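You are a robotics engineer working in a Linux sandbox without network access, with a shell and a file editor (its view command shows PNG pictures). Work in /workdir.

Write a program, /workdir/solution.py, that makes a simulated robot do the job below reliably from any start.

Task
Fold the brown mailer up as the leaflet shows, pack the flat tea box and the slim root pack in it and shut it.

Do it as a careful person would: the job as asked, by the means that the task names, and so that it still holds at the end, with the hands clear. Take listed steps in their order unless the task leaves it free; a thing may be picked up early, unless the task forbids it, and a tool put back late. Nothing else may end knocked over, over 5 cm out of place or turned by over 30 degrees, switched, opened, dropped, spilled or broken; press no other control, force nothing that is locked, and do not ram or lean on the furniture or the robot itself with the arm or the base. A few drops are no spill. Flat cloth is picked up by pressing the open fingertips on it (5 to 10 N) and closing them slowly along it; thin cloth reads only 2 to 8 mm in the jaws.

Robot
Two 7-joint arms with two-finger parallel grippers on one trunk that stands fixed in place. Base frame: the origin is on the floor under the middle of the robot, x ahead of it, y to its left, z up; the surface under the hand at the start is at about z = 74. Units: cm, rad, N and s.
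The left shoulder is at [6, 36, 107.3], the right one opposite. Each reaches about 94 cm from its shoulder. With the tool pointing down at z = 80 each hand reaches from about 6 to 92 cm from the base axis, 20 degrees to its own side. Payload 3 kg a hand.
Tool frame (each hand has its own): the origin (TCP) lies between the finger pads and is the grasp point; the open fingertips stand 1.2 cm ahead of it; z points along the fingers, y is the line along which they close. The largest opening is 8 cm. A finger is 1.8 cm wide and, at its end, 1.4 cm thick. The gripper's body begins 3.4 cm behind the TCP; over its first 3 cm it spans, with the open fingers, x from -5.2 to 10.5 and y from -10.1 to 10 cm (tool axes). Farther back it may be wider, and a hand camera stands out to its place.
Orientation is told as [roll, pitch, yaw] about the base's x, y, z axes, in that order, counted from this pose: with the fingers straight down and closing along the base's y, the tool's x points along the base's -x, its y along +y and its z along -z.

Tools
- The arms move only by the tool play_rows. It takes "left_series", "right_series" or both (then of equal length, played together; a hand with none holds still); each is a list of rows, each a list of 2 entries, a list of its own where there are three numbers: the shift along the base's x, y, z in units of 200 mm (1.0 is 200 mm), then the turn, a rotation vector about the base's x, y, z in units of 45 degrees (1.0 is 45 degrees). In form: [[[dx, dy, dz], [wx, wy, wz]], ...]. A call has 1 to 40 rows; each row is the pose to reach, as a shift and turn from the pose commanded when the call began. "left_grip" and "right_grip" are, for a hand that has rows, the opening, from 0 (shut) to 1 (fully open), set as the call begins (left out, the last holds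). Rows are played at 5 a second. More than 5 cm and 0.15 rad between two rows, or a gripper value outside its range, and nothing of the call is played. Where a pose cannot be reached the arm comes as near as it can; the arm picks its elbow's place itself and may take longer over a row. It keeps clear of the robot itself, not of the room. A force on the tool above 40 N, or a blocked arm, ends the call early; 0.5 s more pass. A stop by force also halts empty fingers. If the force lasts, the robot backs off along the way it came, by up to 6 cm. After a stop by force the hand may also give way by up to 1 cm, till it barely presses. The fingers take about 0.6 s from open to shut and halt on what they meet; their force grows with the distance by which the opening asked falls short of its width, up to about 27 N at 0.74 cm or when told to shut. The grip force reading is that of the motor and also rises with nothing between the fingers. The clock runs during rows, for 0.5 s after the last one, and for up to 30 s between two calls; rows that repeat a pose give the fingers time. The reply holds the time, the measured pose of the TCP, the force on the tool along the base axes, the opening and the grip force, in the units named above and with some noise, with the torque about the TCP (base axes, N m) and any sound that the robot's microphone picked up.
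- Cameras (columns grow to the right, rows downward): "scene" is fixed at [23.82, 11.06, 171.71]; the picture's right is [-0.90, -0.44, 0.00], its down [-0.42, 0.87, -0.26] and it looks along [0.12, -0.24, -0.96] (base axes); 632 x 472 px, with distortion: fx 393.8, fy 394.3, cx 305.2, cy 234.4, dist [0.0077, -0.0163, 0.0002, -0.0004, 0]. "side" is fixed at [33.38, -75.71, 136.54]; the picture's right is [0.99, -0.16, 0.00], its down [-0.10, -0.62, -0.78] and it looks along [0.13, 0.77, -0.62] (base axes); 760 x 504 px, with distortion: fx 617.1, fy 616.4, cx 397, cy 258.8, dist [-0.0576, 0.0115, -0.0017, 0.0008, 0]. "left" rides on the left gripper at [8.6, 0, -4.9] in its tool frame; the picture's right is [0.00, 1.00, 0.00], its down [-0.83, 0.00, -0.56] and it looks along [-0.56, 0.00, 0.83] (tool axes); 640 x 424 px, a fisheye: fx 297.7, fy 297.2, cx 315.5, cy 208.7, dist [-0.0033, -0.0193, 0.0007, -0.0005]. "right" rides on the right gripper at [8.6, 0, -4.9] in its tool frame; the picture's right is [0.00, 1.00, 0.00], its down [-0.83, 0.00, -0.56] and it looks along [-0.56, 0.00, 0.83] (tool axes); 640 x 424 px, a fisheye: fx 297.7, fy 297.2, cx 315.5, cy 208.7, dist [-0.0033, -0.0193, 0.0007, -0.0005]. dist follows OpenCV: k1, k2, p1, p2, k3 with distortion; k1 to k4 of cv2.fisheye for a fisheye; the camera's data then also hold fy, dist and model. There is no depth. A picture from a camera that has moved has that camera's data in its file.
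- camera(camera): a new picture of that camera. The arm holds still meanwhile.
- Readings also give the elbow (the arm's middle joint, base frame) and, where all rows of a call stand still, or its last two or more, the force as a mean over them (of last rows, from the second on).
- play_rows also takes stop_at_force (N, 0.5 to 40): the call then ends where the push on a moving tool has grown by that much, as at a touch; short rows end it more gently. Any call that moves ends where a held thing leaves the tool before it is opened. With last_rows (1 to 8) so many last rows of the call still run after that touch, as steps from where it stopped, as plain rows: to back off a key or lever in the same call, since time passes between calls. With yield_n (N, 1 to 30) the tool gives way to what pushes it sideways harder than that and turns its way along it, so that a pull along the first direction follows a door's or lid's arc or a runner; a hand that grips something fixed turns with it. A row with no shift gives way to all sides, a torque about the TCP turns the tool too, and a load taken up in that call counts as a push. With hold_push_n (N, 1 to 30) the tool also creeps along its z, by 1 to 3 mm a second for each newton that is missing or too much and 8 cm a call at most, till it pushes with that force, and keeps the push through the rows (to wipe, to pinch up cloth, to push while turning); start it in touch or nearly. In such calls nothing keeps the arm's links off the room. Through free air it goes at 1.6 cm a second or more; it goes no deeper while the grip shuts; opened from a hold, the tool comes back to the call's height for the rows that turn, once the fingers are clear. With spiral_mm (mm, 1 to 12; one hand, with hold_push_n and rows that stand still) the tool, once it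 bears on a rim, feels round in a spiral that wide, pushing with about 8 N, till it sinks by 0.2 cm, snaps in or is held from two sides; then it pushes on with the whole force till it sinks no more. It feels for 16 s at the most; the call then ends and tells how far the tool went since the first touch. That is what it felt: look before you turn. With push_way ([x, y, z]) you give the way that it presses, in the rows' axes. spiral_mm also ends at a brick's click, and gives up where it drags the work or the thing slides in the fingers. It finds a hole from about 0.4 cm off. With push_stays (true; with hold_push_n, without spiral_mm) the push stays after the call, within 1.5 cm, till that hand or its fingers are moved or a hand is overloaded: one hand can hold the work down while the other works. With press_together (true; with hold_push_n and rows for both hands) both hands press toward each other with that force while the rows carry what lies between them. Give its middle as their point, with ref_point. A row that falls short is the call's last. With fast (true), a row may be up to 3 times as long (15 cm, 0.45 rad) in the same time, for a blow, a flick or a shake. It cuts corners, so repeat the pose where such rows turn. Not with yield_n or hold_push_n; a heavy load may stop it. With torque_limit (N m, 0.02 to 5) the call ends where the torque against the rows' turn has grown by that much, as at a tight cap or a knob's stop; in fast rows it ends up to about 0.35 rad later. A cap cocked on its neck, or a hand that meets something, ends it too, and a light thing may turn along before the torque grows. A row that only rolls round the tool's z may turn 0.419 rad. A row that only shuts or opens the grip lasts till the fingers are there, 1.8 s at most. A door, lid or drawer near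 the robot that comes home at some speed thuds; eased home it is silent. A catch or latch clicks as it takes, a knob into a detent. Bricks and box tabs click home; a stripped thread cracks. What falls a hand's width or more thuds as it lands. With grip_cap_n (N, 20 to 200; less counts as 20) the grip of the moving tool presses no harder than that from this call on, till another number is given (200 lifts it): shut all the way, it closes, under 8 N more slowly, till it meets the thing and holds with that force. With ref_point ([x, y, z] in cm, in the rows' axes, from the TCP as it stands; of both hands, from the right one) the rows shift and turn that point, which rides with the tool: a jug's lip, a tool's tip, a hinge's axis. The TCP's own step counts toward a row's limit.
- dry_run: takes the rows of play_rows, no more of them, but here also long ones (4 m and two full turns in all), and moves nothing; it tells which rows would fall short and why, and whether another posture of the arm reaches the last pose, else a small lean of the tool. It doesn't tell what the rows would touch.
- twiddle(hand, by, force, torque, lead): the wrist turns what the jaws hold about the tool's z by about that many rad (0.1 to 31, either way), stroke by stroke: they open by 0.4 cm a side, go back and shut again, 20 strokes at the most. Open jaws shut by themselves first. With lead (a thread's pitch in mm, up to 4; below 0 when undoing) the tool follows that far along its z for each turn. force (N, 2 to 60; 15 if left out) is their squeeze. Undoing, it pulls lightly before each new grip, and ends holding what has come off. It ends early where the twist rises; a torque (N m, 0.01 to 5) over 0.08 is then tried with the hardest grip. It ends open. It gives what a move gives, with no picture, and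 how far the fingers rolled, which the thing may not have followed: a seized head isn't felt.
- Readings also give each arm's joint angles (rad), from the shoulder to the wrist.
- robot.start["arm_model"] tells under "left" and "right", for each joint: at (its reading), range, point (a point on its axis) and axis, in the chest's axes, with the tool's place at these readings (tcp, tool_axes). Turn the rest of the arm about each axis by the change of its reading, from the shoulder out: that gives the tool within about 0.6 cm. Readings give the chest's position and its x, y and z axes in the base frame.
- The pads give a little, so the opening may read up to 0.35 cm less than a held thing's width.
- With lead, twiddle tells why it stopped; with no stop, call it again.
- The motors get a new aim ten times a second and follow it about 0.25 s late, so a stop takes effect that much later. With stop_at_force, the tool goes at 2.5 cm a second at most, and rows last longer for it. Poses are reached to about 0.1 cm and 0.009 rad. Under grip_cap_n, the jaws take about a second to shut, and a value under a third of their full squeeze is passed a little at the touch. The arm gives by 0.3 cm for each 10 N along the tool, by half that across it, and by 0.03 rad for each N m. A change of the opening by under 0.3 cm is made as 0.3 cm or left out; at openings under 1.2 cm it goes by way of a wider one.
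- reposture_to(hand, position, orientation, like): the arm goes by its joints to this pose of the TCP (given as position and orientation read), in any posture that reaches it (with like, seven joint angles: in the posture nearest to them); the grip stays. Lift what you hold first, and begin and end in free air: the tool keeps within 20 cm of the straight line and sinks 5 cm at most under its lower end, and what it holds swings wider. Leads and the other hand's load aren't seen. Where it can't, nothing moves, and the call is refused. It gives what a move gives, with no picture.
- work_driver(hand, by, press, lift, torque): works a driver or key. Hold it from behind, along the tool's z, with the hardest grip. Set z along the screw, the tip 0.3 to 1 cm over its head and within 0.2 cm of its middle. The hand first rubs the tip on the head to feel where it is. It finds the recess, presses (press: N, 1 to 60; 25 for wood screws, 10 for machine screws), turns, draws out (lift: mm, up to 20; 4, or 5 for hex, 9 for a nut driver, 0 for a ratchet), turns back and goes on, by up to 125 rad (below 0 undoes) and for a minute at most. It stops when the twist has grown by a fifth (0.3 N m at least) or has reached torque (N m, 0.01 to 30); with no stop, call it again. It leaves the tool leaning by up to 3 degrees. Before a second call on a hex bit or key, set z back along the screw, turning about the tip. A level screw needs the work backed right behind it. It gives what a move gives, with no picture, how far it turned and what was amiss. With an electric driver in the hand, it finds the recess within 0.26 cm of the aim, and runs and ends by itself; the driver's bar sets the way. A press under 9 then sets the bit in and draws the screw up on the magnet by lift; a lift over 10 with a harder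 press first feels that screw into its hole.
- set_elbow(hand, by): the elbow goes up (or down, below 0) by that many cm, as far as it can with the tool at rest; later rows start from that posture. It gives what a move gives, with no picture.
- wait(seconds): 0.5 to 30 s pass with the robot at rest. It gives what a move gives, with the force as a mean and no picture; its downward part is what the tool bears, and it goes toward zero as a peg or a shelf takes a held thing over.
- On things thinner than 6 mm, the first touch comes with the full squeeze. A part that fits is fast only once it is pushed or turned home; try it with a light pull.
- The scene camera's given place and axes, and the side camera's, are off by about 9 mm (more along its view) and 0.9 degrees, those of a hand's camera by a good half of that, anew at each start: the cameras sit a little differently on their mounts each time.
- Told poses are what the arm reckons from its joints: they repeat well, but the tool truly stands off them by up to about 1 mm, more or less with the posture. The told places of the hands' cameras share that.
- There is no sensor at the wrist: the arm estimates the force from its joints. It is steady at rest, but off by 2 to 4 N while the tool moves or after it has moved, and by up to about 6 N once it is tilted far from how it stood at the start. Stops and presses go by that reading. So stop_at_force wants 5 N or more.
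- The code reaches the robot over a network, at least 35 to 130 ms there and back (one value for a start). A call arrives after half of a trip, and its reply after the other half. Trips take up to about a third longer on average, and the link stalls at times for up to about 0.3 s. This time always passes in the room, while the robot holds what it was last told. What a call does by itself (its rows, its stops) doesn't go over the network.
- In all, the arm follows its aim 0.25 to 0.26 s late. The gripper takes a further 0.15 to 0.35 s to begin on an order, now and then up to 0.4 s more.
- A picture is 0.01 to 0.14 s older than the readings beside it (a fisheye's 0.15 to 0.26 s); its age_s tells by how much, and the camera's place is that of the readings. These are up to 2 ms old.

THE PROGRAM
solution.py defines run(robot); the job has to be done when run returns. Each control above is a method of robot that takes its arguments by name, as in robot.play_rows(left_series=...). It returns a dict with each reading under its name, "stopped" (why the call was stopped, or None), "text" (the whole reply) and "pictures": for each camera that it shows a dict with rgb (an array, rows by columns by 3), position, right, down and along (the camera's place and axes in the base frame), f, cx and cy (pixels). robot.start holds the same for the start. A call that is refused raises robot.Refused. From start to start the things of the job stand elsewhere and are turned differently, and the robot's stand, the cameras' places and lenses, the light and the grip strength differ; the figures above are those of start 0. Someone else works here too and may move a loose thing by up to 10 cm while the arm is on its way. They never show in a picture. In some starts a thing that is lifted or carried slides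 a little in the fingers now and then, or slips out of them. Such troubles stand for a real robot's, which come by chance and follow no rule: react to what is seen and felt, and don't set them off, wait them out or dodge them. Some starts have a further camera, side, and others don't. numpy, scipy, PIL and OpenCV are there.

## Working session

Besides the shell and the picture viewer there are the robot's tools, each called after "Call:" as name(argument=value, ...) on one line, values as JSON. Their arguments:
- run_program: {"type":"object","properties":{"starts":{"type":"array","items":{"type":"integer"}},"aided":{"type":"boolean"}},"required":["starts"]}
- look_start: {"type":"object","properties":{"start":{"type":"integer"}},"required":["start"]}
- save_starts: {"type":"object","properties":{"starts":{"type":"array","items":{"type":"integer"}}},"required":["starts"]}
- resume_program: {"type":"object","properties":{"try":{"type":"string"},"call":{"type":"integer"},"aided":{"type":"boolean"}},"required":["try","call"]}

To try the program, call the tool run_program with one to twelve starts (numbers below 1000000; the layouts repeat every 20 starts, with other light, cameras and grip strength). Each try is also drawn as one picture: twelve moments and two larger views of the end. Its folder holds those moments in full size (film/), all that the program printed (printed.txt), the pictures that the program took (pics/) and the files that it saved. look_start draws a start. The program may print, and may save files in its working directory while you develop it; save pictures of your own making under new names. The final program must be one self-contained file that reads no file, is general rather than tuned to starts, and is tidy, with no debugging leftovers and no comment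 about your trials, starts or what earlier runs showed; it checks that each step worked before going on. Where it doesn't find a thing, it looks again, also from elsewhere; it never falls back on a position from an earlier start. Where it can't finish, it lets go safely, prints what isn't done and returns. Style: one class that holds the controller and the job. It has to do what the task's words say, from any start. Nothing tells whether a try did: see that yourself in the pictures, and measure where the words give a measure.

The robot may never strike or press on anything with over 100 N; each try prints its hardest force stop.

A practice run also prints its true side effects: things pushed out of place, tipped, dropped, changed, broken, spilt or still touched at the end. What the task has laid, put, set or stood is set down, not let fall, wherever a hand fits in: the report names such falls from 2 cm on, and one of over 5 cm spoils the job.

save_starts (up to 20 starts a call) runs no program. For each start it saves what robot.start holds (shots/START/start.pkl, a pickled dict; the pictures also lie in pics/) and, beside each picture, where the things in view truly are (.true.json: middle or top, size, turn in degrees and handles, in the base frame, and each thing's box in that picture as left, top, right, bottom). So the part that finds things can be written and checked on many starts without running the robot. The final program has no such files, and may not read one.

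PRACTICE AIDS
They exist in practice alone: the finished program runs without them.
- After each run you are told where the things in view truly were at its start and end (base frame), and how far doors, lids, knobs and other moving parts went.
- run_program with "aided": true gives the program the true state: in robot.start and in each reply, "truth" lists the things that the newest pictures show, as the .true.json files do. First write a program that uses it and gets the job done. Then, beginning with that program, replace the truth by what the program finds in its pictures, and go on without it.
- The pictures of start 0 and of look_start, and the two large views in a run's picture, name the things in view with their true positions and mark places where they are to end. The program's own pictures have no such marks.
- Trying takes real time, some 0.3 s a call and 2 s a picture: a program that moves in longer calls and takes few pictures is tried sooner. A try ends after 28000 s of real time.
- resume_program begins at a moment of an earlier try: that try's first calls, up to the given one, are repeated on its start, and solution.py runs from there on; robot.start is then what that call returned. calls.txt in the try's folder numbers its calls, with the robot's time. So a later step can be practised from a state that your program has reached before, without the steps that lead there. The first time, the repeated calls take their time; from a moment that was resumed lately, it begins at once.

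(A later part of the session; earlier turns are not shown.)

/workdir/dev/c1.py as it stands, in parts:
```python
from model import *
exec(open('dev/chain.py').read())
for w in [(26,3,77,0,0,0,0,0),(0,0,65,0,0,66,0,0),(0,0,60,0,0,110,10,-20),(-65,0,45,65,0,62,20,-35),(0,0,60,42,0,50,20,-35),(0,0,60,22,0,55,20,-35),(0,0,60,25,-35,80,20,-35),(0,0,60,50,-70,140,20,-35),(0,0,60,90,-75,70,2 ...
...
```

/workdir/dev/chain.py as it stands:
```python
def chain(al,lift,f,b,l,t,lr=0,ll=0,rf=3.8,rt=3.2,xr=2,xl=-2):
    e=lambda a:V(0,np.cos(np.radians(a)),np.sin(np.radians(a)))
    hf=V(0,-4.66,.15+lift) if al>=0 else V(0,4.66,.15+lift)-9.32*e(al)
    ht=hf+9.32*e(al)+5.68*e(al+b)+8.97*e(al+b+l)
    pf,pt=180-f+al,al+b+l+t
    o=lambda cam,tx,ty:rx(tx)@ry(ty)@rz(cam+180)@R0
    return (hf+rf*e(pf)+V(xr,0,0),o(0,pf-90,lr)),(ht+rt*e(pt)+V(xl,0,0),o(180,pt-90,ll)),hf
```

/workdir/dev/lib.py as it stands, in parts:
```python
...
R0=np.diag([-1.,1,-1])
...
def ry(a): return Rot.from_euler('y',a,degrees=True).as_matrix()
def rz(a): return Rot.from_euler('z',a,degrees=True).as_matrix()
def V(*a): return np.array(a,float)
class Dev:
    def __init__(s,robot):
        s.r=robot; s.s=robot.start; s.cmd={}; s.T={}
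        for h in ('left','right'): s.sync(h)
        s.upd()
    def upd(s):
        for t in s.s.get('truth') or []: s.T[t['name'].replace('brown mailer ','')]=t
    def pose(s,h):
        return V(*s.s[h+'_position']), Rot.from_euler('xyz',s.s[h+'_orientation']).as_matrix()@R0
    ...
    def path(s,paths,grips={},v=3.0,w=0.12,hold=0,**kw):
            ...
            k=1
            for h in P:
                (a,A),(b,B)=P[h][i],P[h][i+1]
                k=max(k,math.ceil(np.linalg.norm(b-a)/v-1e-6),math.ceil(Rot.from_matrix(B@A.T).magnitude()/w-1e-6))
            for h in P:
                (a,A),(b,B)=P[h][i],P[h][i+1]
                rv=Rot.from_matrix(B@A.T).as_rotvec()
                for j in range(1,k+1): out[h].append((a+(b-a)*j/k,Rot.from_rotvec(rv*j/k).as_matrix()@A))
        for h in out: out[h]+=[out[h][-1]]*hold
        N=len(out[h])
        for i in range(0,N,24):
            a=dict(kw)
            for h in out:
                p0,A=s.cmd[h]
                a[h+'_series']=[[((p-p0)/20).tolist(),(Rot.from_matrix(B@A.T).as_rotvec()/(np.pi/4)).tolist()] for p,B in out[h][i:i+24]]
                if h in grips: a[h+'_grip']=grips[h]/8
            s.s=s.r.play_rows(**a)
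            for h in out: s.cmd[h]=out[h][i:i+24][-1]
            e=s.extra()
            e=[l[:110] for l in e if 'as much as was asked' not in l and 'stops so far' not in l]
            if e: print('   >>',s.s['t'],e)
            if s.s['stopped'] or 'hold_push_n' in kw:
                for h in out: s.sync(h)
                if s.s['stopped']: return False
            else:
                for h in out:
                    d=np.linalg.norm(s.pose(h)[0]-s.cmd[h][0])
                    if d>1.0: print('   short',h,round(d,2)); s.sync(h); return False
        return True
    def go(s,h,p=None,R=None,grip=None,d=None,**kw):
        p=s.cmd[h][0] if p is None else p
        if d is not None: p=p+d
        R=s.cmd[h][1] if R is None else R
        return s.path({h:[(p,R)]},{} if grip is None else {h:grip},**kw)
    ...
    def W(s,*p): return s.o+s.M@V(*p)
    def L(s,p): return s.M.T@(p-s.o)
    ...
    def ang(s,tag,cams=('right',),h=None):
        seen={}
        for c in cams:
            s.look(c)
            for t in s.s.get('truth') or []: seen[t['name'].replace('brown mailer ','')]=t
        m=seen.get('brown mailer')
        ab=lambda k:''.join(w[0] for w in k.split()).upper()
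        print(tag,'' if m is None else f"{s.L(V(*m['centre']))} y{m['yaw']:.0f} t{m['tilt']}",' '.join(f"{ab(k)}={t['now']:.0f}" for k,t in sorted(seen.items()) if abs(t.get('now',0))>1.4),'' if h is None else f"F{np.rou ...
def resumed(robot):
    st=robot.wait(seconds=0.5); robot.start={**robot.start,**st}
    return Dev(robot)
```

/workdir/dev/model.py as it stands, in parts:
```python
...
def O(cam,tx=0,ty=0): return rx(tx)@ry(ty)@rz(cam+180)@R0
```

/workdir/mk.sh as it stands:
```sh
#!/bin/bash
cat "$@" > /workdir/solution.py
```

```bash
cd /workdir
python3 - <<'E'
s=open('dev/lib.py').read()
old=s[s.index("            k=1\n"):s.index("        for h in out: out[h]+=")]
new='''            k=1; U={}
            for h in P:
                (a,A),(b,B)=P[h][i],P[h][i+1]
                U[h]=split(h,a,A),split(h,b,B)
                if Rot.from_matrix(B@A.T).magnitude()<0.5: U[h][1][2]=U[h][0][2]+(U[h][1][2]-U[h][0][2]+np.pi)%(2*np.pi)-np.pi
                du=U[h][1]-U[h][0]
                k=max(k,math.ceil(np.linalg.norm(b-a)/v-1e-6),math.ceil((np.linalg.norm(du[:2])+abs(du[2]))/w-1e-6))
            for h in P:
                (a,A),(b,B)=P[h][i],P[h][i+1]
                for j in range(1,k+1): out[h].append((a+(b-a)*j/k,join(U[h][0]+(U[h][1]-U[h][0])*j/k)))
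'''
s=s.replace(old,new).replace("w=0.12","w=0.145")
s=s.replace("class Dev:",'''def split(h,p,R):
    up=-R[:,2]; ax=np.cross([0,0,1],up); n=np.linalg.norm(ax); lean=ax/max(n,1e-9)*np.arctan2(n,up[2])
    T=Rot.from_rotvec(-lean).as_matrix()@R@R0
    mid=np.arctan2(p[1]-(36 if h=='left' else -36),p[0]-6)-np.pi/4
    return V(lean[0],lean[1],mid+(np.arctan2(T[1,0],T[0,0])-mid+np.pi)%(2*np.pi)-np.pi)
def join(u): return Rot.from_rotvec([u[0],u[1],0]).as_matrix()@rz(np.degrees(u[2]))@R0
def back(q,s): return (q[0]-s*q[1][:,2],q[1])
class Dev:''')
open('dev/lib.py','w').write(s)
s=open('dev/chain.py').read()
s=s.replace("xr=2,xl=-2","xr=-3.5,xl=2.5").replace("o(0,pf-90,lr)","o(180,pf-90,-lr)").replace("o(180,pt-90,ll)","o(0,pt-90,ll)")
open('dev/chain.py','w').write(s)
E
cat > dev/e10.py <<'E'
def run(robot):
    d=resumed(robot); W=d.W; O=d.O
    d.M=rz(-90.03); d.o=V(46.82,-8.9,74)+d.M@V(0.2,0.28,0)
    def C(*w,**k):
        r,l,_=chain(*w,rt=3.6,**k); return (W(*r[0]),d.M@r[1]),(W(*l[0]),d.M@l[1])
    d.path({'left':[(W(0,6,14),O(90,-20)),(W(-6,0,16),O(180))],'right':[(W(3,-10,12),O(-90,20)),(V(45,-36,100),R0)]},{'right':8})
    r,_=C(0,0,79,0,0,0)
    d.path({'left':[back(r,8),r]},{'left':4}); d.go('left',grip=0,hold=4)
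    d.path({'left':[C(10,4,70,0,0,0)[0]]})
    d.M=rz(180); d.o=V(48.5,-1,74)
    r,l=C(20,8,55,0,0,0)
    d.path({'left':[C(10,5,60,0,0,0)[0],r]})
    d.path({'right':[back(l,7)]}); d.ang('offer',('scene','right')); tk=d.L(V(*d.T['tuck flap']['centre'])); print(tk)
    al=np.degrees(np.arctan2(tk[2]-8.15,tk[1]+4.66))
    last=(al,8,35+al,0,0,0,0,0); r,l=C(*last)
    d.path({'right':[back(l,6),l]}); d.go('right',grip=0,hold=4); print(d.s['left_width'],d.s['right_width'])
    def to(*ws,wait=0):
        nonlocal last
        P=[]
        for w in ws:
            n=int(np.abs(V(*w)-V(*last)).max()/6)+1
            P+=[C(*x) for x in np.linspace(last,w,n+1)[1:]]; last=w
        assert d.path({'left':[p[0] for p in P],'right':[p[1] for p in P]},hold=2)
        if wait: d.s={**d.s,**robot.wait(seconds=wait)}
        d.ang(last[:6],('scene','side'),h='right')
    to((12,2,60,0,0,30,0,0),(0,0,65,0,0,70,0,0),(0,0,60,0,0,110,15,5))
    to((0,0,60,0,0,70,15,10),(-65,0,45,65,0,66,30,10),wait=2)
    to((0,0,60,42,0,50,15,10))
    to((0,0,60,22,0,55,10,10))
    to((0,0,60,25,-35,80,10,10))
    to((0,0,60,50,-70,135,20,5),wait=3)
    to((0,0,60,90,-75,70,22,15))
    to((0,0,60,140,-95,50,22,15),wait=5)
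    to((0,0,70,82,-55,70,0,0))
E
./mk.sh dev/lib.py dev/chain.py dev/e10.py
```

```text
(no output)
```

Call:
resume_program(try="016_start5", call=20, aided=true)

```text
start 5: the program crashed; ended at 88 s after 28 calls; force stops 0; side effects: parcel front is still touched; parcel flap is still touched; picture: runs/023_start5/film.png
truly, at the start (base frame, cm): brown mailer middle [53.1, -9.5, 74.1], turned -103.0 degrees; flat tea box middle [56.3, -37.3, 74.8], turned 169.0 degrees; brown mailer inside top [53.5, -9.6, 74.3], turned -103.0 degrees; slim root pack middle [55.3, 18.7, 74.8], turned -57.0 degrees; brown mailer left inner wall middle [56.9, 7.0, 74.1], turned to -0.0 degrees (shut 90.0, open 0.0); brown mailer left wall top middle [56.2, 4.0, 74.1], turned to -0.0 degrees (shut 90.0, open 0.0); brown mailer right inner wall middle [49.2, -26.1, 74.1], turned to -0.0 degrees (shut 90.0, open 0.0); brown mailer right wall top middle [49.9, -23.1, 74.1], turned to -0.0 degrees (shut 90.0, open 0.0); brown mailer right outer wall middle [50.7, -20.0, 74.1], turned to -0.0 degrees (shut 90.0, open 0.0); brown mailer left outer wall middle [55.5, 0.9, 74.1], turned to -0.0 degrees (shut 90.0, open 0.0); brown mailer right back ear middle [58.1, -20.4, 74.1], turned to 0.0 degrees (shut 90.0, open 0.0); brown mailer left front ear middle [48.1, 1.4, 74.1], turned to -0.0 degrees (shut 90.0, open 0.0); brown mailer left back ear middle [62.4, -1.9, 74.1], turned to 0.0 degrees (shut 90.0, open 0.0); brown mailer right front ear middle [43.8, -17.1, 74.1], turned to -0.0 degrees (shut 90.0, open 0.0); brown mailer right lid wing middle [65.5, -21.4, 74.1], turned to 0.0 degrees (shut 90.0, open 0.0); brown mailer left lid wing middle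 [69.5, -4.3, 74.1], turned to 0.0 degrees (shut 90.0, open 0.0)
truly, at the end (base frame, cm): brown mailer middle [48.8, 0.1, 74.6], turned 177.0 degrees; flat tea box middle [56.3, -37.3, 74.8], turned 169.0 degrees; brown mailer inside top [48.8, -0.3, 74.7], turned 177.0 degrees; slim root pack middle [55.3, 18.7, 74.8], turned -57.0 degrees; brown mailer tuck flap middle [48.1, -18.0, 77.2], turned to 116.6 degrees (shut 90.0, open 0.0); brown mailer front wall middle [49.2, 6.0, 77.1], turned to 62.5 degrees (shut 90.0, open 0.0); brown mailer lid middle [48.1, -14.7, 74.8], turned to 3.0 degrees (shut 90.0, open 0.0); brown mailer left front ear middle [58.7, 5.6, 76.4], turned to -1.2 degrees (shut 90.0, open 0.0); brown mailer right lid wing middle [39.4, -14.3, 75.3], turned to 0.3 degrees (shut 90.0, open 0.0); brown mailer left outer wall middle [59.5, -0.4, 74.1], turned to 3.2 degrees (shut 90.0, open 0.0); brown mailer back wall middle [48.4, -7.4, 74.6], turned to -0.2 degrees (shut 90.0, open 0.0); brown mailer left lid wing middle [56.8, -15.1, 74.3], turned to 1.1 degrees (shut 90.0, open 0.0); brown mailer left wall top middle [62.6, -0.6, 74.1], turned to 0.1 degrees (shut 90.0, open 0.0); brown mailer right back ear middle [39.0, -6.8, 75.1], turned to 0.3 degrees (shut 90.0, open 0.0); brown mailer right front ear middle [39.7, 6.4, 77.5], turned to -1.3 degrees (shut 90.0, open 0.0); brown mailer left inner wall middle [65.7, -0.7, 74.2], turned to -0.0 degrees (shut 90.0, open 0.0)
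truly, parts that move: brown mailer left inner wall turns from 90 (shut) to 0 (open) degrees: -0 at the start, -0 to -0 on the way, -0 at the end; brown mailer left wall top turns from 90 (shut) to 0 (open) degrees: -0 at the start, -0 to 0.1 on the way, 0.1 at the end; brown mailer right inner wall turns from 90 (shut) to 0 (open) degrees: -0 at the start, -0 to -0 on the way, 0 at the end; brown mailer right wall top turns from 90 (shut) to 0 (open) degrees: -0 at the start, -0 to -0 on the way, 0 at the end; brown mailer right outer wall turns from 90 (shut) to 0 (open) degrees: -0 at the start, -0 to 0.1 on the way, 0.1 at the end; brown mailer left outer wall turns from 90 (shut) to 0 (open) degrees: -0 at the start, -0 to 3.2 on the way, 3.2 at the end; brown mailer right back ear turns from 90 (shut) to 0 (open) degrees: 0 at the start, 0 to 0.3 on the way, 0.3 at the end; brown mailer left front ear turns from 90 (shut) to 0 (open) degrees: -0 at the start, -1.3 to -0 on the way, -1.2 at the end
   short left 1.05
offer [-0.1 -0.1  9.4] y-180 t17 FW=52 
[-0.2 20.7 16. ]
0.29 0.29
(0, 0, 60, 0, 0, 110) [-0.2 -0.   0.2] y180 t0 FW=60 TF=109 F[1. 3. 1.]
(-65, 0, 45, 65, 0, 66) [-0.2  2.8  4.7] y180 t61 BW=56 FW=51 L=5 TF=67 F[1. 6. 5.]
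(0, 0, 60, 42, 0, 50) [-0.1 -0.   0.2] y180 t0 BW=37 FW=60 L=7 TF=48 F[-0.  2.  2.]
(0, 0, 60, 22, 0, 55) [-0.1 -0.   0.2] y180 t0 BW=19 FW=60 L=3 TF=55 F[-2.  3.  3.]
(0, 0, 60, 25, -35, 80) [-0.1 -0.2  0.2] y179 t0 BW=2 FW=61 TF=68 F[-0.  8.  4.]
   short left 1.11
Traceback (most recent call last):
  File "solution.py", line 143, in run
    to((0,0,60,50,-70,135,20,5),wait=3)
    ~~^^^^^^^^^^^^^^^^^^^^^^^^^^^^^^^^^
  File "solution.py", line 135, in to
    assert d.path({'left':[p[0] for p in P],'right':[p[1] for p in P]},hold=2)
           ~~~~~~^^^^^^^^^^^^^^^^^^^^^^^^^^^^^^^^^^^^^^^^^^^^^^^^^^^^^^^^^^^^^
AssertionError
```

```bash
cd /workdir && cat runs/023_start5/calls.txt | tr '\n' ';' | sed 's/play_rows/p/g;s/camera/c/g'; cat > dev/e11.py <<'E'
def run(robot):
    d=resumed(robot); W=d.W; O=d.O
    def C(*w,**k):
        r,l,_=chain(*w,rt=3.6,**k); return (W(*r[0]),d.M@r[1]),(W(*l[0]),d.M@l[1])
    d.M=rz(180); d.o=V(48.5,-1,74)
    def to(*ws,wait=0):
        nonlocal last
        P=[]
        for w in ws:
            n=int(np.abs(V(*w)-V(*last)).max()/6)+1
            P+=[C(*x) for x in np.linspace(last,w,n+1)[1:]]; last=w
        d.path({'left':[p[0] for p in P],'right':[p[1] for p in P]},hold=2)
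        if wait: d.s={**d.s,**robot.wait(seconds=wait)}
        d.ang(last[:6],('scene','side'),h='right'); print('lid',d.T['lid']['now'])
    last=(0,0,60,42,0,50,15,10)
    to((0,0,60,70,0,45,22,15),wait=2)
    to((0,0,60,55,0,40,22,15))
    to((0,0,60,55,-20,45,22,15))
    to((0,0,60,65,-45,60,22,15))
E
./mk.sh dev/lib.py dev/chain.py dev/e11.py
```

```text
1 3.6 s p;2 5.0 s p;3 6.5 s p;4 7.9 s p;5 11.3 s p;6 12.2 s p;7 14.2 s p;8 14.3 s c;9 14.5 s c;10 17.5 s p;11 19.1 s p;12 21.1 s p;13 26.1 s p;14 31.0 s p;15 31.1 s c;16 33.9 s p;17 39.5 s wait;18 39.7 s c;19 42.5 s p;20 42.6 s c;21 43.8 s wait;22 48.2 s p;23 50.0 s p;24 52.0 s p;25 53.4 s p;26 57.8 s p;27 60.2 s p;28 60.4 s c;29 60.5 s c;30 61.7 s p;31 64.2 s p;32 69.2 s p;33 69.3 s c;34 69.4 s c;35 74.2 s p;36 76.8 s wait;37 77.0 s c;38 77.1 s c;39 80.4 s p;40 80.5 s c;41 80.6 s c;42 82.5 s p;43 82.6 s c;44 82.8 s c;45 85.0 s p;46 85.1 s c;47 85.2 s c;48 88.3 s p;
```

Call:
resume_program(try="023_start5", call=41, aided=true)

```text
start 5: the program ran to its end; ended at 94 s after 14 calls; force stops 0; side effects: parcel front is still touched; parcel flap is still touched; order pack is still touched; picture: runs/024_start5/film.png
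truly, at the start (base frame, cm): brown mailer middle [53.1, -9.5, 74.1], turned -103.0 degrees; flat tea box middle [56.3, -37.3, 74.8], turned 169.0 degrees; brown mailer inside top [53.5, -9.6, 74.3], turned -103.0 degrees; slim root pack middle [55.3, 18.7, 74.8], turned -57.0 degrees; brown mailer left inner wall middle [56.9, 7.0, 74.1], turned to -0.0 degrees (shut 90.0, open 0.0); brown mailer left wall top middle [56.2, 4.0, 74.1], turned to -0.0 degrees (shut 90.0, open 0.0); brown mailer right inner wall middle [49.2, -26.1, 74.1], turned to -0.0 degrees (shut 90.0, open 0.0); brown mailer right wall top middle [49.9, -23.1, 74.1], turned to -0.0 degrees (shut 90.0, open 0.0); brown mailer right outer wall middle [50.7, -20.0, 74.1], turned to -0.0 degrees (shut 90.0, open 0.0); brown mailer left outer wall middle [55.5, 0.9, 74.1], turned to -0.0 degrees (shut 90.0, open 0.0); brown mailer right back ear middle [58.1, -20.4, 74.1], turned to 0.0 degrees (shut 90.0, open 0.0); brown mailer left front ear middle [48.1, 1.4, 74.1], turned to -0.0 degrees (shut 90.0, open 0.0); brown mailer left back ear middle [62.4, -1.9, 74.1], turned to 0.0 degrees (shut 90.0, open 0.0); brown mailer right front ear middle [43.8, -17.1, 74.1], turned to -0.0 degrees (shut 90.0, open 0.0); brown mailer right lid wing middle [65.5, -21.4, 74.1], turned to 0.0 degrees (shut 90.0, open 0.0); brown mailer left lid wing middle [69.5, -4.3, 74.1], turned to 0.0 degrees (shut 90.0, open 0.0)
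truly, at the end (base frame, cm): brown mailer middle [48.7, -0.7, 74.1], turned 179.0 degrees; flat tea box middle [56.3, -37.3, 74.8], turned 169.0 degrees; brown mailer inside top [48.7, -1.1, 74.3], turned 179.0 degrees; slim root pack middle [55.6, 18.9, 74.8], turned -57.0 degrees; brown mailer tuck flap middle [48.4, -17.7, 84.9], turned to 43.7 degrees (shut 90.0, open 0.0); brown mailer front wall middle [48.8, 5.2, 76.6], turned to 62.0 degrees (shut 90.0, open 0.0); brown mailer left front ear middle [58.3, 5.1, 76.5], turned to -1.3 degrees (shut 90.0, open 0.0); brown mailer lid middle [48.5, -13.9, 79.6], turned to 10.4 degrees (shut 90.0, open 0.0); brown mailer right lid wing middle [39.7, -13.7, 79.6], turned to 0.3 degrees (shut 90.0, open 0.0); brown mailer left outer wall middle [59.4, -0.9, 74.2], turned to 0.3 degrees (shut 90.0, open 0.0); brown mailer left wall top middle [62.6, -1.0, 74.2], turned to 0.1 degrees (shut 90.0, open 0.0); brown mailer right front ear middle [39.3, 5.4, 76.5], turned to -1.3 degrees (shut 90.0, open 0.0); brown mailer left lid wing middle [57.2, -14.0, 79.6], turned to 0.3 degrees (shut 90.0, open 0.0); brown mailer back wall middle [48.6, -7.9, 75.5], turned to 28.2 degrees (shut 90.0, open 0.0); brown mailer left back ear middle [58.1, -7.9, 75.4], turned to 0.3 degrees (shut 90.0, open 0.0); brown mailer left inner wall middle [65.7, -1.0, 74.2], turned to -0.0 degrees (shut 90.0, open 0.0)
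truly, parts that move: brown mailer left inner wall turns from 90 (shut) to 0 (open) degrees: -0 at the start, -0 to -0 on the way, -0 at the end; brown mailer left wall top turns from 90 (shut) to 0 (open) degrees: -0 at the start, -0 to 0.1 on the way, 0.1 at the end; brown mailer right inner wall turns from 90 (shut) to 0 (open) degrees: -0 at the start, -0 to -0 on the way, 0 at the end; brown mailer right wall top turns from 90 (shut) to 0 (open) degrees: -0 at the start, -0 to -0 on the way, 0 at the end; brown mailer right outer wall turns from 90 (shut) to 0 (open) degrees: -0 at the start, -0 to 0.1 on the way, 0.1 at the end; brown mailer left outer wall turns from 90 (shut) to 0 (open) degrees: -0 at the start, -0 to 0.3 on the way, 0.3 at the end; brown mailer right back ear turns from 90 (shut) to 0 (open) degrees: 0 at the start, 0 to 0.1 on the way, 0.1 at the end; brown mailer left front ear turns from 90 (shut) to 0 (open) degrees: -0 at the start, -1.3 to -0 on the way, -1.3 at the end
(0, 0, 60, 70, 0, 45) [-0.1 -0.   0.1] y179 t0 BW=62 FW=61 L=12 TF=41 F[-2.  3.  1.]
lid 12.3
(0, 0, 60, 55, 0, 40) [-0.1 -0.   0.2] y179 t0 BW=49 FW=61 L=9 TF=37 F[-1.  3.  3.]
lid 9.1
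(0, 0, 60, 55, -20, 45) [-0.2 -0.1  0.2] y179 t0 BW=38 FW=62 L=6 TF=37 F[-1.  6.  4.]
lid 6.1
(0, 0, 60, 65, -45, 60) [-0.2 -0.3  0.1] y179 t0 BW=28 FW=62 L=10 TF=44 F[ 1. 15. 10.]
lid 10.4
```

```bash
cd /workdir && python3 - <<'E'
s=open('dev/e11.py').read()
s=s[:s.index("    last=(0,0,60,42")]+"""    al=np.degrees(np.arctan2(16-8.15,20.7+4.66)); last=(al,8,35+al,0,0,0,0,0)
    to((25,16,52,0,0,0,0,0),(25,16,52,0,0,-20,0,0))
    to((25,16,52,0,0,-45,0,0))
    to((35,16,60,0,-30,-30,0,0))
    to((45,16,70,0,-60,0,0,0))
    to((45,16,70,20,-90,20,0,0))
"""
s=s.replace("    al=np.deg","    d.go('right',grip=0,hold=4)\n    al=np.deg")
open('dev/e11.py','w').write(s)
E
./mk.sh dev/lib.py dev/chain.py dev/e11.py
```

```text
(no output)
```

Call:
resume_program(try="023_start5", call=31, aided=true)

```text
start 5: the program ran to its end; ended at 80 s after 17 calls; force stops 0; side effects: parcel front is still touched; parcel flap is still touched; picture: runs/025_start5/film.png
truly, at the start (base frame, cm): brown mailer middle [53.1, -9.5, 74.1], turned -103.0 degrees; flat tea box middle [56.3, -37.3, 74.8], turned 169.0 degrees; brown mailer inside top [53.5, -9.6, 74.3], turned -103.0 degrees; slim root pack middle [55.3, 18.7, 74.8], turned -57.0 degrees; brown mailer left inner wall middle [56.9, 7.0, 74.1], turned to -0.0 degrees (shut 90.0, open 0.0); brown mailer left wall top middle [56.2, 4.0, 74.1], turned to -0.0 degrees (shut 90.0, open 0.0); brown mailer right inner wall middle [49.2, -26.1, 74.1], turned to -0.0 degrees (shut 90.0, open 0.0); brown mailer right wall top middle [49.9, -23.1, 74.1], turned to -0.0 degrees (shut 90.0, open 0.0); brown mailer right outer wall middle [50.7, -20.0, 74.1], turned to -0.0 degrees (shut 90.0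, open 0.0); brown mailer left outer wall middle [55.5, 0.9, 74.1], turned to -0.0 degrees (shut 90.0, open 0.0); brown mailer right back ear middle [58.1, -20.4, 74.1], turned to 0.0 degrees (shut 90.0, open 0.0); brown mailer left front ear middle [48.1, 1.4, 74.1], turned to -0.0 degrees (shut 90.0, open 0.0); brown mailer left back ear middle [62.4, -1.9, 74.1], turned to 0.0 degrees (shut 90.0, open 0.0); brown mailer right front ear middle [43.8, -17.1, 74.1], turned to -0.0 degrees (shut 90.0, open 0.0); brown mailer right lid wing middle [65.5, -21.4, 74.1], turned to 0.0 degrees (shut 90.0, open 0.0); brown mailer left lid wing middle [69.5, -4.3, 74.1], turned to 0.0 degrees (shut 90.0, open 0.0)
truly, at the end (base frame, cm): brown mailer middle [48.7, 1.1, 93.8], turned -180.0 degrees; flat tea box middle [56.3, -37.3, 74.8], turned 169.0 degrees; brown mailer inside top [48.7, 1.0, 94.2], turned -180.0 degrees; slim root pack middle [55.3, 18.7, 74.8], turned -57.0 degrees; brown mailer tuck flap middle [48.8, -16.2, 97.9], turned to 16.8 degrees (shut 90.0, open 0.0); brown mailer front wall middle [48.6, 6.3, 91.2], turned to 81.5 degrees (shut 90.0, open 0.0); brown mailer left front ear middle [58.1, 6.2, 91.1], turned to -1.3 degrees (shut 90.0, open 0.0); brown mailer lid middle [48.7, -9.6, 100.0], turned to -69.7 degrees (shut 90.0, open 0.0); brown mailer left outer wall middle [59.4, 1.2, 93.8], turned to 0.0 degrees (shut 90.0, open 0.0); brown mailer right lid wing middle [40.0, -9.6, 100.0], turned to 0.0 degrees (shut 90.0, open 0.0); brown mailer left wall top middle [62.5, 1.2, 93.8], turned to 0.1 degrees (shut 90.0, open 0.0); brown mailer right front ear middle [39.1, 6.1, 91.1], turned to -1.3 degrees (shut 90.0, open 0.0); brown mailer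 back wall middle [48.7, -3.5, 99.7], turned to -9.2 degrees (shut 90.0, open 0.0); brown mailer left lid wing middle [57.5, -9.5, 100.0], turned to 0.0 degrees (shut 90.0, open 0.0); brown mailer left back ear middle [58.2, -3.3, 99.5], turned to 0.0 degrees (shut 90.0, open 0.0); brown mailer left inner wall middle [65.6, 1.2, 93.8], turned to -0.0 degrees (shut 90.0, open 0.0)
truly, parts that move: brown mailer left inner wall turns from 90 (shut) to 0 (open) degrees: -0 at the start, -0 to -0 on the way, -0 at the end; brown mailer left wall top turns from 90 (shut) to 0 (open) degrees: -0 at the start, -0 to 0.1 on the way, 0.1 at the end; brown mailer right inner wall turns from 90 (shut) to 0 (open) degrees: -0 at the start, -0 to -0 on the way, 0 at the end; brown mailer right wall top turns from 90 (shut) to 0 (open) degrees: -0 at the start, -0 to -0 on the way, 0 at the end; brown mailer right outer wall turns from 90 (shut) to 0 (open) degrees: -0 at the start, -0 to 0.1 on the way, 0.1 at the end; brown mailer left outer wall turns from 90 (shut) to 0 (open) degrees: -0 at the start, -0 to -0 on the way, 0 at the end; brown mailer right back ear turns from 90 (shut) to 0 (open) degrees: 0 at the start, 0 to 0.1 on the way, 0.1 at the end; brown mailer left front ear turns from 90 (shut) to 0 (open) degrees: -0 at the start, -1.3 to -0 on the way, -1.3 at the end
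(25, 16, 52, 0, 0, -20) [-0.1 -0.5 18.4] y-180 t29 BW=-3 FW=56 L=-6 TF=-14 F[ 1. -0.  2.]
lid -6.1
(25, 16, 52, 0, 0, -45) [-0.1 -0.5 18.5] y-180 t30 BW=-4 FW=57 L=-7 TF=-37 F[1. 3. 2.]
lid -7.4
(35, 16, 60, 0, -30, -30) [-0.2 -1.  18.6] y-180 t34 BW=-9 FW=60 L=-13 TF=-37 F[3. 7. 5.]
lid -13.3
(45, 16, 70, 0, -60, 0) [-0.2 -1.6 19.4] y-180 t48 BW=-11 FW=74 L=-47 TF=-6 F[1. 6. 5.]
lid -47.3
(45, 16, 70, 20, -90, 20) [-0.2 -2.1 19.8] y-180 t56 BW=-9 FW=82 L=-70 TF=17 F[3. 5. 5.]
lid -69.7
```

```bash
cd /workdir
sed -i 's/rf=3.8,rt=3.2,xr=-3.5,xl=2.5/rf=3.0,rt=3.0,xr=-2.5,xl=1.5/' dev/chain.py
python3 - <<'E'
s=open('dev/e10.py').read().replace("rt=3.6,","")
s=s[:s.index("    to((12,2,60")]+"""    to((28,8,55,-2,-5,-22,0,0),(38,8,62,-8,-28,-20,0,0),(42,6,66,-9,-75,45,0,0),wait=2)
    to((15,1,70,-5,-25,60,0,0),(0,0,70,8,-13,72,10,5))
    to((-65,0,45,77,-20,78,30,10),wait=2)
    to((0,0,70,45,-30,60,15,10))
    to((0,0,70,70,-60,70,20,10))
    to((0,0,70,100,-80,60,25,20))
    to((0,0,70,146,-105,45,25,20),wait=5)
    to((0,0,70,75,-80,80,25,15),(0,0,70,65,-90,132,25,5),wait=4)
    to((0,0,70,82,-60,70,0,0))
"""
s=s.replace("assert d.path","d.path")
open('dev/e10.py','w').write(s)
s=open('dev/lib.py').read().replace("if d>1.0: print","if d>1.6: print")
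open('dev/lib.py','w').write(s)
E
./mk.sh dev/lib.py dev/chain.py dev/e10.py
```

```text
(no output)
```

Call:
resume_program(try="016_start5", call=20, aided=true)

```text
start 5: the program ran to its end; ended at 94 s after 42 calls; force stops 1, the hardest at 40 N; side effects: parcel front is still touched; parcel flap is still touched; picture: runs/026_start5/film.png
truly, at the start (base frame, cm): brown mailer middle [53.1, -9.5, 74.1], turned -103.0 degrees; flat tea box middle [56.3, -37.3, 74.8], turned 169.0 degrees; brown mailer inside top [53.5, -9.6, 74.3], turned -103.0 degrees; slim root pack middle [55.3, 18.7, 74.8], turned -57.0 degrees; brown mailer left inner wall middle [56.9, 7.0, 74.1], turned to -0.0 degrees (shut 90.0, open 0.0); brown mailer left wall top middle [56.2, 4.0, 74.1], turned to -0.0 degrees (shut 90.0, open 0.0); brown mailer right inner wall middle [49.2, -26.1, 74.1], turned to -0.0 degrees (shut 90.0, open 0.0); brown mailer right wall top middle [49.9, -23.1, 74.1], turned to -0.0 degrees (shut 90.0, open 0.0); brown mailer right outer wall middle [50.7, -20.0, 74.1], turned to -0.0 degrees (shut 90.0, open 0.0); brown mailer left outer wall middle [55.5, 0.9, 74.1], turned to -0.0 degrees (shut 90.0, open 0.0); brown mailer right back ear middle [58.1, -20.4, 74.1], turned to 0.0 degrees (shut 90.0, open 0.0); brown mailer left front ear middle [48.1, 1.4, 74.1], turned to -0.0 degrees (shut 90.0, open 0.0); brown mailer left back ear middle [62.4, -1.9, 74.1], turned to 0.0 degrees (shut 90.0, open 0.0); brown mailer right front ear middle [43.8, -17.1, 74.1], turned to -0.0 degrees (shut 90.0, open 0.0); brown mailer right lid wing middle [65.5, -21.4, 74.1], turned to 0.0 degrees (shut 90.0, open 0.0); brown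 mailer left lid wing middle [69.5, -4.3, 74.1], turned to 0.0 degrees (shut 90.0, open 0.0)
truly, at the end (base frame, cm): brown mailer middle [47.7, -0.4, 78.8], turned -179.0 degrees; flat tea box middle [56.3, -37.3, 74.8], turned 169.0 degrees; brown mailer inside top [47.8, -0.7, 79.1], turned -179.0 degrees; slim root pack middle [55.3, 18.7, 74.8], turned -57.0 degrees; brown mailer tuck flap middle [48.1, -19.1, 78.9], turned to 79.6 degrees (shut 90.0, open 0.0); brown mailer front wall middle [47.6, 5.5, 79.3], turned to 77.3 degrees (shut 90.0, open 0.0); brown mailer lid middle [48.0, -13.7, 79.8], turned to -54.7 degrees (shut 90.0, open 0.0); brown mailer left front ear middle [57.1, 5.7, 79.0], turned to -1.3 degrees (shut 90.0, open 0.0); brown mailer left outer wall middle [58.4, -0.2, 78.6], turned to 0.1 degrees (shut 90.0, open 0.0); brown mailer right lid wing middle [39.3, -13.9, 80.0], turned to 0.1 degrees (shut 90.0, open 0.0); brown mailer left lid wing middle [56.8, -13.5, 79.7], turned to 0.0 degrees (shut 90.0, open 0.0); brown mailer right front ear middle [38.1, 5.3, 79.3], turned to -1.3 degrees (shut 90.0, open 0.0); brown mailer left wall top middle [61.6, -0.1, 78.6], turned to 0.1 degrees (shut 90.0, open 0.0); brown mailer back wall middle [47.9, -7.4, 81.6], turned to -4.7 degrees (shut 90.0, open 0.0); brown mailer left back ear middle [57.4, -7.0, 81.3], turned to 0.0 degrees (shut 90.0, open 0.0); brown mailer right outer wall middle [37.0, -0.6, 79.0], turned to 0.2 degrees (shut 90.0, open 0.0)
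truly, parts that move: brown mailer left inner wall turns from 90 (shut) to 0 (open) degrees: -0 at the start, -0 to -0 on the way, -0 at the end; brown mailer left wall top turns from 90 (shut) to 0 (open) degrees: -0 at the start, -0 to 0.1 on the way, 0.1 at the end; brown mailer right inner wall turns from 90 (shut) to 0 (open) degrees: -0 at the start, -0 to -0 on the way, 0 at the end; brown mailer right wall top turns from 90 (shut) to 0 (open) degrees: -0 at the start, -0 to -0 on the way, 0 at the end; brown mailer right outer wall turns from 90 (shut) to 0 (open) degrees: -0 at the start, -0 to 0.2 on the way, 0.2 at the end; brown mailer left outer wall turns from 90 (shut) to 0 (open) degrees: -0 at the start, -0 to 0.1 on the way, 0.1 at the end; brown mailer right back ear turns from 90 (shut) to 0 (open) degrees: 0 at the start, 0 to 0 on the way, 0 at the end; brown mailer left front ear turns from 90 (shut) to 0 (open) degrees: -0 at the start, -1.3 to -0 on the way, -1.3 at the end
offer [ 0.4 -0.9  8.8] y-180 t17 FW=53 
[ 0.3 19.9 15.4]
0.29 0.29
   >> 67.8 ['the left forearm leant on something, up to 38 N', 'stopped in row 16 (left hand): the arm was blocked (forearm on something outside); the commanded pose is now t']
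(42, 6, 66, -9, -75, 45) [ 0.3 -2.   9.5] y-180 t40 BW=-8 FW=64 L=-47 TF=8 F[1. 6. 6.]
   >> 71.9 ['the left forearm leant on something, up to 15 N', 'stopped in row 3 (right hand): the force on the tool passed its limit at 40 N (the readings are from after the']
(0, 0, 70, 8, -13, 72) [ 0.2 -2.   8.8] y180 t38 BW=-8 FW=66 L=-63 TF=36 F[1. 6. 5.]
   >> 73.8 ['left hand out of reach, approached as far as the arm can: row 5 (row 5: joint 5, 6 at its end (1 is at the sho']
   short left 10.31
(-65, 0, 45, 77, -20, 78) [ 0.3 -0.7  5. ] y180 t19 BW=-5 FW=70 L=-49 TF=79 F[0. 3. 4.]
   >> 77.5 ['left hand out of reach, approached as far as the arm can: row 1 (row 1: joint 5, 6 at its end (1 is at the sho']
   short left 2.59
(0, 0, 70, 45, -30, 60) [ 0.4 -0.7  5.1] y180 t19 BW=-5 FW=71 L=-49 TF=79 F[1. 4. 3.]
   >> 78.7 ['left hand out of reach, approached as far as the arm can: row 1 (row 1: joint 5, 6 at its end (1 is at the sho']
   short left 2.49
(0, 0, 70, 70, -60, 70) [ 0.4 -0.6  5. ] y-180 t20 BW=-5 FW=73 L=-51 TF=80 F[-0.  4.  2.]
   >> 79.8 ['left hand out of reach, approached as far as the arm can: row 1 (row 1: joint 5, 6 at its end (1 is at the sho']
   short left 2.34
(0, 0, 70, 100, -80, 60) [ 0.5 -0.7  4.9] y-180 t21 BW=-5 FW=75 L=-53 TF=81 F[1. 4. 3.]
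   >> 80.9 ['left hand out of reach, approached as far as the arm can: row 1 (row 1: joint 5, 6 at its end (1 is at the sho']
   short left 2.31
(0, 0, 70, 146, -105, 45) [ 0.6 -0.7  5. ] y-179 t22 BW=-5 FW=76 L=-55 TF=82 F[-0.  4.  2.]
   >> 87.6 ['left hand out of reach, approached as far as the arm can: row 1 (row 1: joint 5, 6 at its end (1 is at the sho']
   short left 2.24
(0, 0, 70, 65, -90, 132) [ 0.6 -0.6  4.9] y-179 t23 BW=-5 FW=76 L=-54 TF=81 F[0. 4. 3.]
   >> 93.3 ['left hand out of reach, approached as far as the arm can: row 1 (row 1: joint 5, 6 at its end (1 is at the sho']
   short left 2.17
(0, 0, 70, 82, -60, 70) [ 0.8 -0.6  4.8] y-179 t23 BW=-5 FW=77 L=-55 TF=80 F[0. 3. 3.]
```

View /workdir/runs/026_start5/film.png

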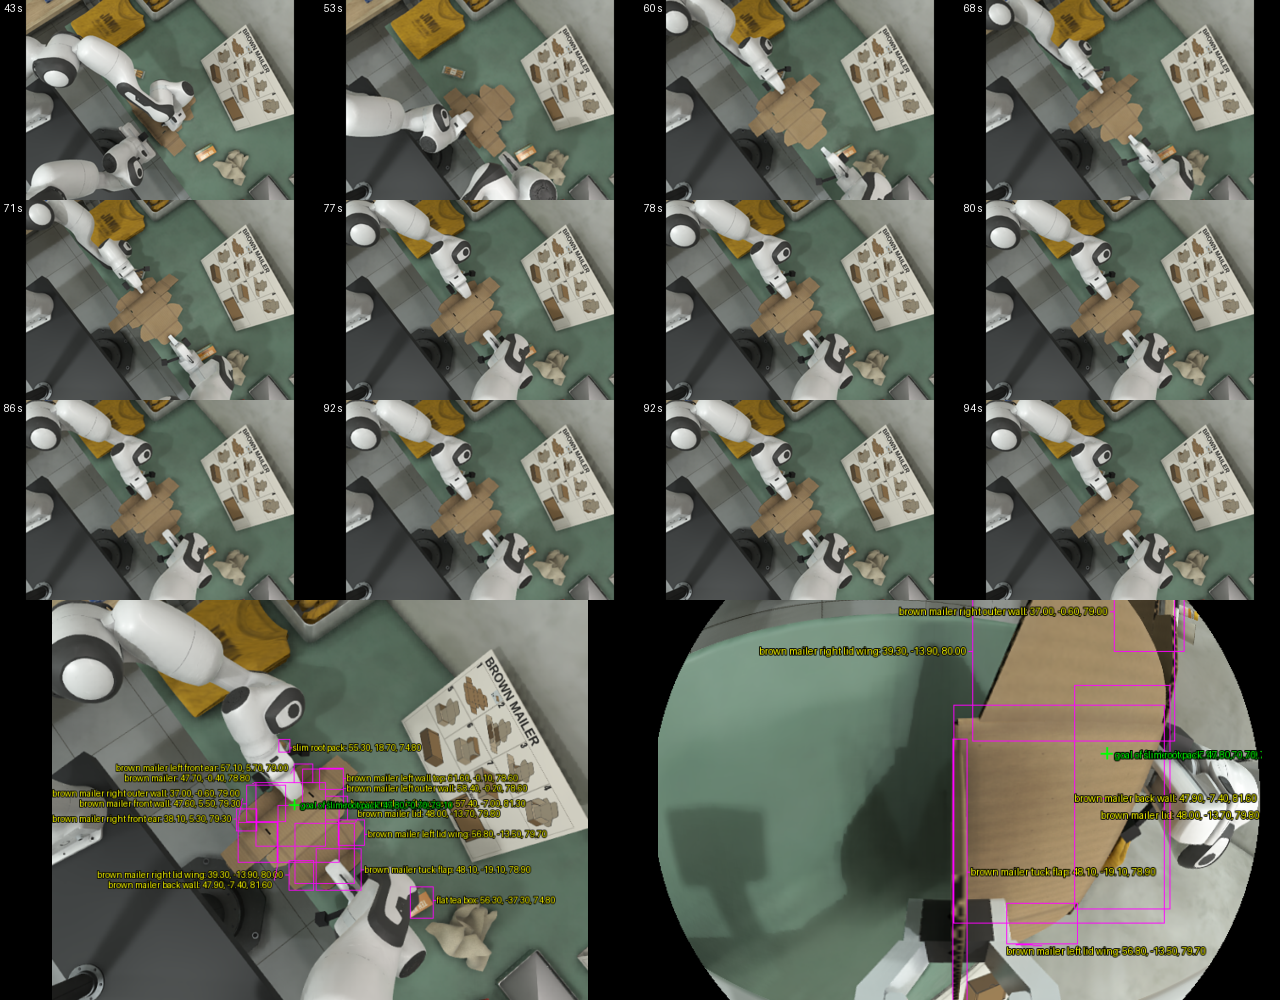

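```bash
cd /workdir
cat > dev/e12.py <<'E'
def run(robot):
    d=Dev(robot); rng=np.random.default_rng(1); log=[]
    def rec(): log.append({h:(d.cmd[h],d.s[h+'_joint angles']) for h in ('left','right')})
    rec()
    d.path({'left':[(V(48,10,100),R0)],'right':[(V(48,-30,100),R0)]}); rec()
    for nm,yaw,p1,p2 in (('end-end',0,V(48,-20,100),V(48,-10,100)),('end-box',90,V(48,-15,100),V(48,-5,100))):
        p0,A=d.cmd['right']; R=rz(yaw)@R0
        rows=[[((p-p0)/20).tolist(),(Rot.from_matrix(R@A.T).as_rotvec()/(np.pi/4)).tolist()] for p in np.linspace(p1,p2,21)]
        print(nm,robot.dry_run(right_series=rows)['text'][:150])
    for k in range(9):
        T={}
        for h,s in (('left',1),('right',-1)):
            p=V(rng.uniform(40,56),s*rng.uniform(16,28),rng.uniform(94,104))
            a=s*rng.uniform(20,100); t=rng.uniform(10,80)*(k%3!=2)
            T[h]=(p,rz(a)@ry(t)@rz(-a)@rz(-s*rng.uniform(-30,110))@R0)
        S={h:(d.cmd[h][0],split(h,*d.cmd[h])) for h in T}
        for u in (.25,.5,.75,1):
            d.path({h:[(S[h][0]+(T[h][0]-S[h][0])*u,join(S[h][1]+(split(h,*T[h])-S[h][1])*u))] for h in T}); rec()
        if k%3==1: d.path({h:[d.cmd[h]] for h in T},hold=9); rec()
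    pickle.dump(log,open('iklog.pkl','wb'))
E
./mk.sh dev/lib.py dev/e12.py
```

```text
(no output)
```

Call:
run_program(starts=[5], aided=true)

```text
start 5: the program ran to its end; ended at 57 s after 42 calls; force stops 0; side effects: none; picture: runs/027_start5/film.png
truly, at the start (base frame, cm): brown mailer middle [53.1, -9.5, 74.1], turned -103.0 degrees; flat tea box middle [56.3, -37.3, 74.8], turned 169.0 degrees; brown mailer inside top [53.5, -9.6, 74.3], turned -103.0 degrees; slim root pack middle [55.3, 18.7, 74.8], turned -57.0 degrees; brown mailer left inner wall middle [56.9, 7.0, 74.1], turned to -0.0 degrees (shut 90.0, open 0.0); brown mailer left wall top middle [56.2, 4.0, 74.1], turned to -0.0 degrees (shut 90.0, open 0.0); brown mailer right inner wall middle [49.2, -26.1, 74.1], turned to -0.0 degrees (shut 90.0, open 0.0); brown mailer right wall top middle [49.9, -23.1, 74.1], turned to -0.0 degrees (shut 90.0, open 0.0); brown mailer right outer wall middle [50.7, -20.0, 74.1], turned to -0.0 degrees (shut 90.0, open 0.0); brown mailer left outer wall middle [55.5, 0.9, 74.1], turned to -0.0 degrees (shut 90.0, open 0.0); brown mailer right back ear middle [58.1, -20.4, 74.1], turned to 0.0 degrees (shut 90.0, open 0.0); brown mailer left front ear middle [48.1, 1.4, 74.1], turned to -0.0 degrees (shut 90.0, open 0.0); brown mailer left back ear middle [62.4, -1.9, 74.1], turned to 0.0 degrees (shut 90.0, open 0.0); brown mailer right front ear middle [43.8, -17.1, 74.1], turned to -0.0 degrees (shut 90.0, open 0.0); brown mailer right lid wing middle [65.5, -21.4, 74.1], turned to 0.0 degrees (shut 90.0, open 0.0); brown mailer left lid wing middle [69.5, -4.3, 74.1], turned to 0.0 degrees (shut 90.0, open 0.0)
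truly, at the end (base frame, cm): brown mailer middle [53.1, -9.5, 74.1], turned -103.0 degrees; flat tea box middle [56.3, -37.3, 74.8], turned 169.0 degrees; brown mailer inside top [53.5, -9.6, 74.3], turned -103.0 degrees; slim root pack middle [55.3, 18.7, 74.8], turned -57.0 degrees; brown mailer right wall top middle [49.9, -23.1, 74.1], turned to -0.0 degrees (shut 90.0, open 0.0); brown mailer right outer wall middle [50.7, -20.0, 74.1], turned to -0.0 degrees (shut 90.0, open 0.0); brown mailer right inner wall middle [49.2, -26.1, 74.1], turned to -0.0 degrees (shut 90.0, open 0.0); brown mailer right back ear middle [58.1, -20.4, 74.1], turned to 0.0 degrees (shut 90.0, open 0.0); brown mailer right lid wing middle [65.5, -21.4, 74.1], turned to 0.0 degrees (shut 90.0, open 0.0); brown mailer right front ear middle [43.8, -17.1, 74.1], turned to -0.0 degrees (shut 90.0, open 0.0); brown mailer back wall middle [60.4, -11.2, 74.1], turned to -0.0 degrees (shut 90.0, open 0.0); brown mailer left inner wall middle [56.9, 7.0, 74.1], turned to -0.0 degrees (shut 90.0, open 0.0); brown mailer lid middle [67.5, -12.9, 74.1], turned to -0.0 degrees (shut 90.0, open 0.0); brown mailer front wall middle [45.8, -7.9, 74.1], turned to 0.0 degrees (shut 90.0, open 0.0); brown mailer left front ear middle [48.1, 1.4, 74.1], turned to -0.0 degrees (shut 90.0, open 0.0); brown mailer left wall top middle [56.2, 4.0, 74.1], turned to -0.0 degrees (shut 90.0, open 0.0)
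truly, parts that move: brown mailer left inner wall turns from 90 (shut) to 0 (open) degrees: -0 at the start, -0 to -0 on the way, -0 at the end; brown mailer left wall top turns from 90 (shut) to 0 (open) degrees: -0 at the start, -0 to -0 on the way, -0 at the end; brown mailer right inner wall turns from 90 (shut) to 0 (open) degrees: -0 at the start, -0 to -0 on the way, -0 at the end; brown mailer right wall top turns from 90 (shut) to 0 (open) degrees: -0 at the start, -0 to -0 on the way, -0 at the end; brown mailer right outer wall turns from 90 (shut) to 0 (open) degrees: -0 at the start, -0 to -0 on the way, -0 at the end; brown mailer left outer wall turns from 90 (shut) to 0 (open) degrees: -0 at the start, -0 to -0 on the way, -0 at the end; brown mailer right back ear turns from 90 (shut) to 0 (open) degrees: 0 at the start, 0 to 0 on the way, 0 at the end; brown mailer left front ear turns from 90 (shut) to 0 (open) degrees: -0 at the start, -0 to -0 on the way, -0 at the end
end-end every row is in reach
end-box every row is in reach
```

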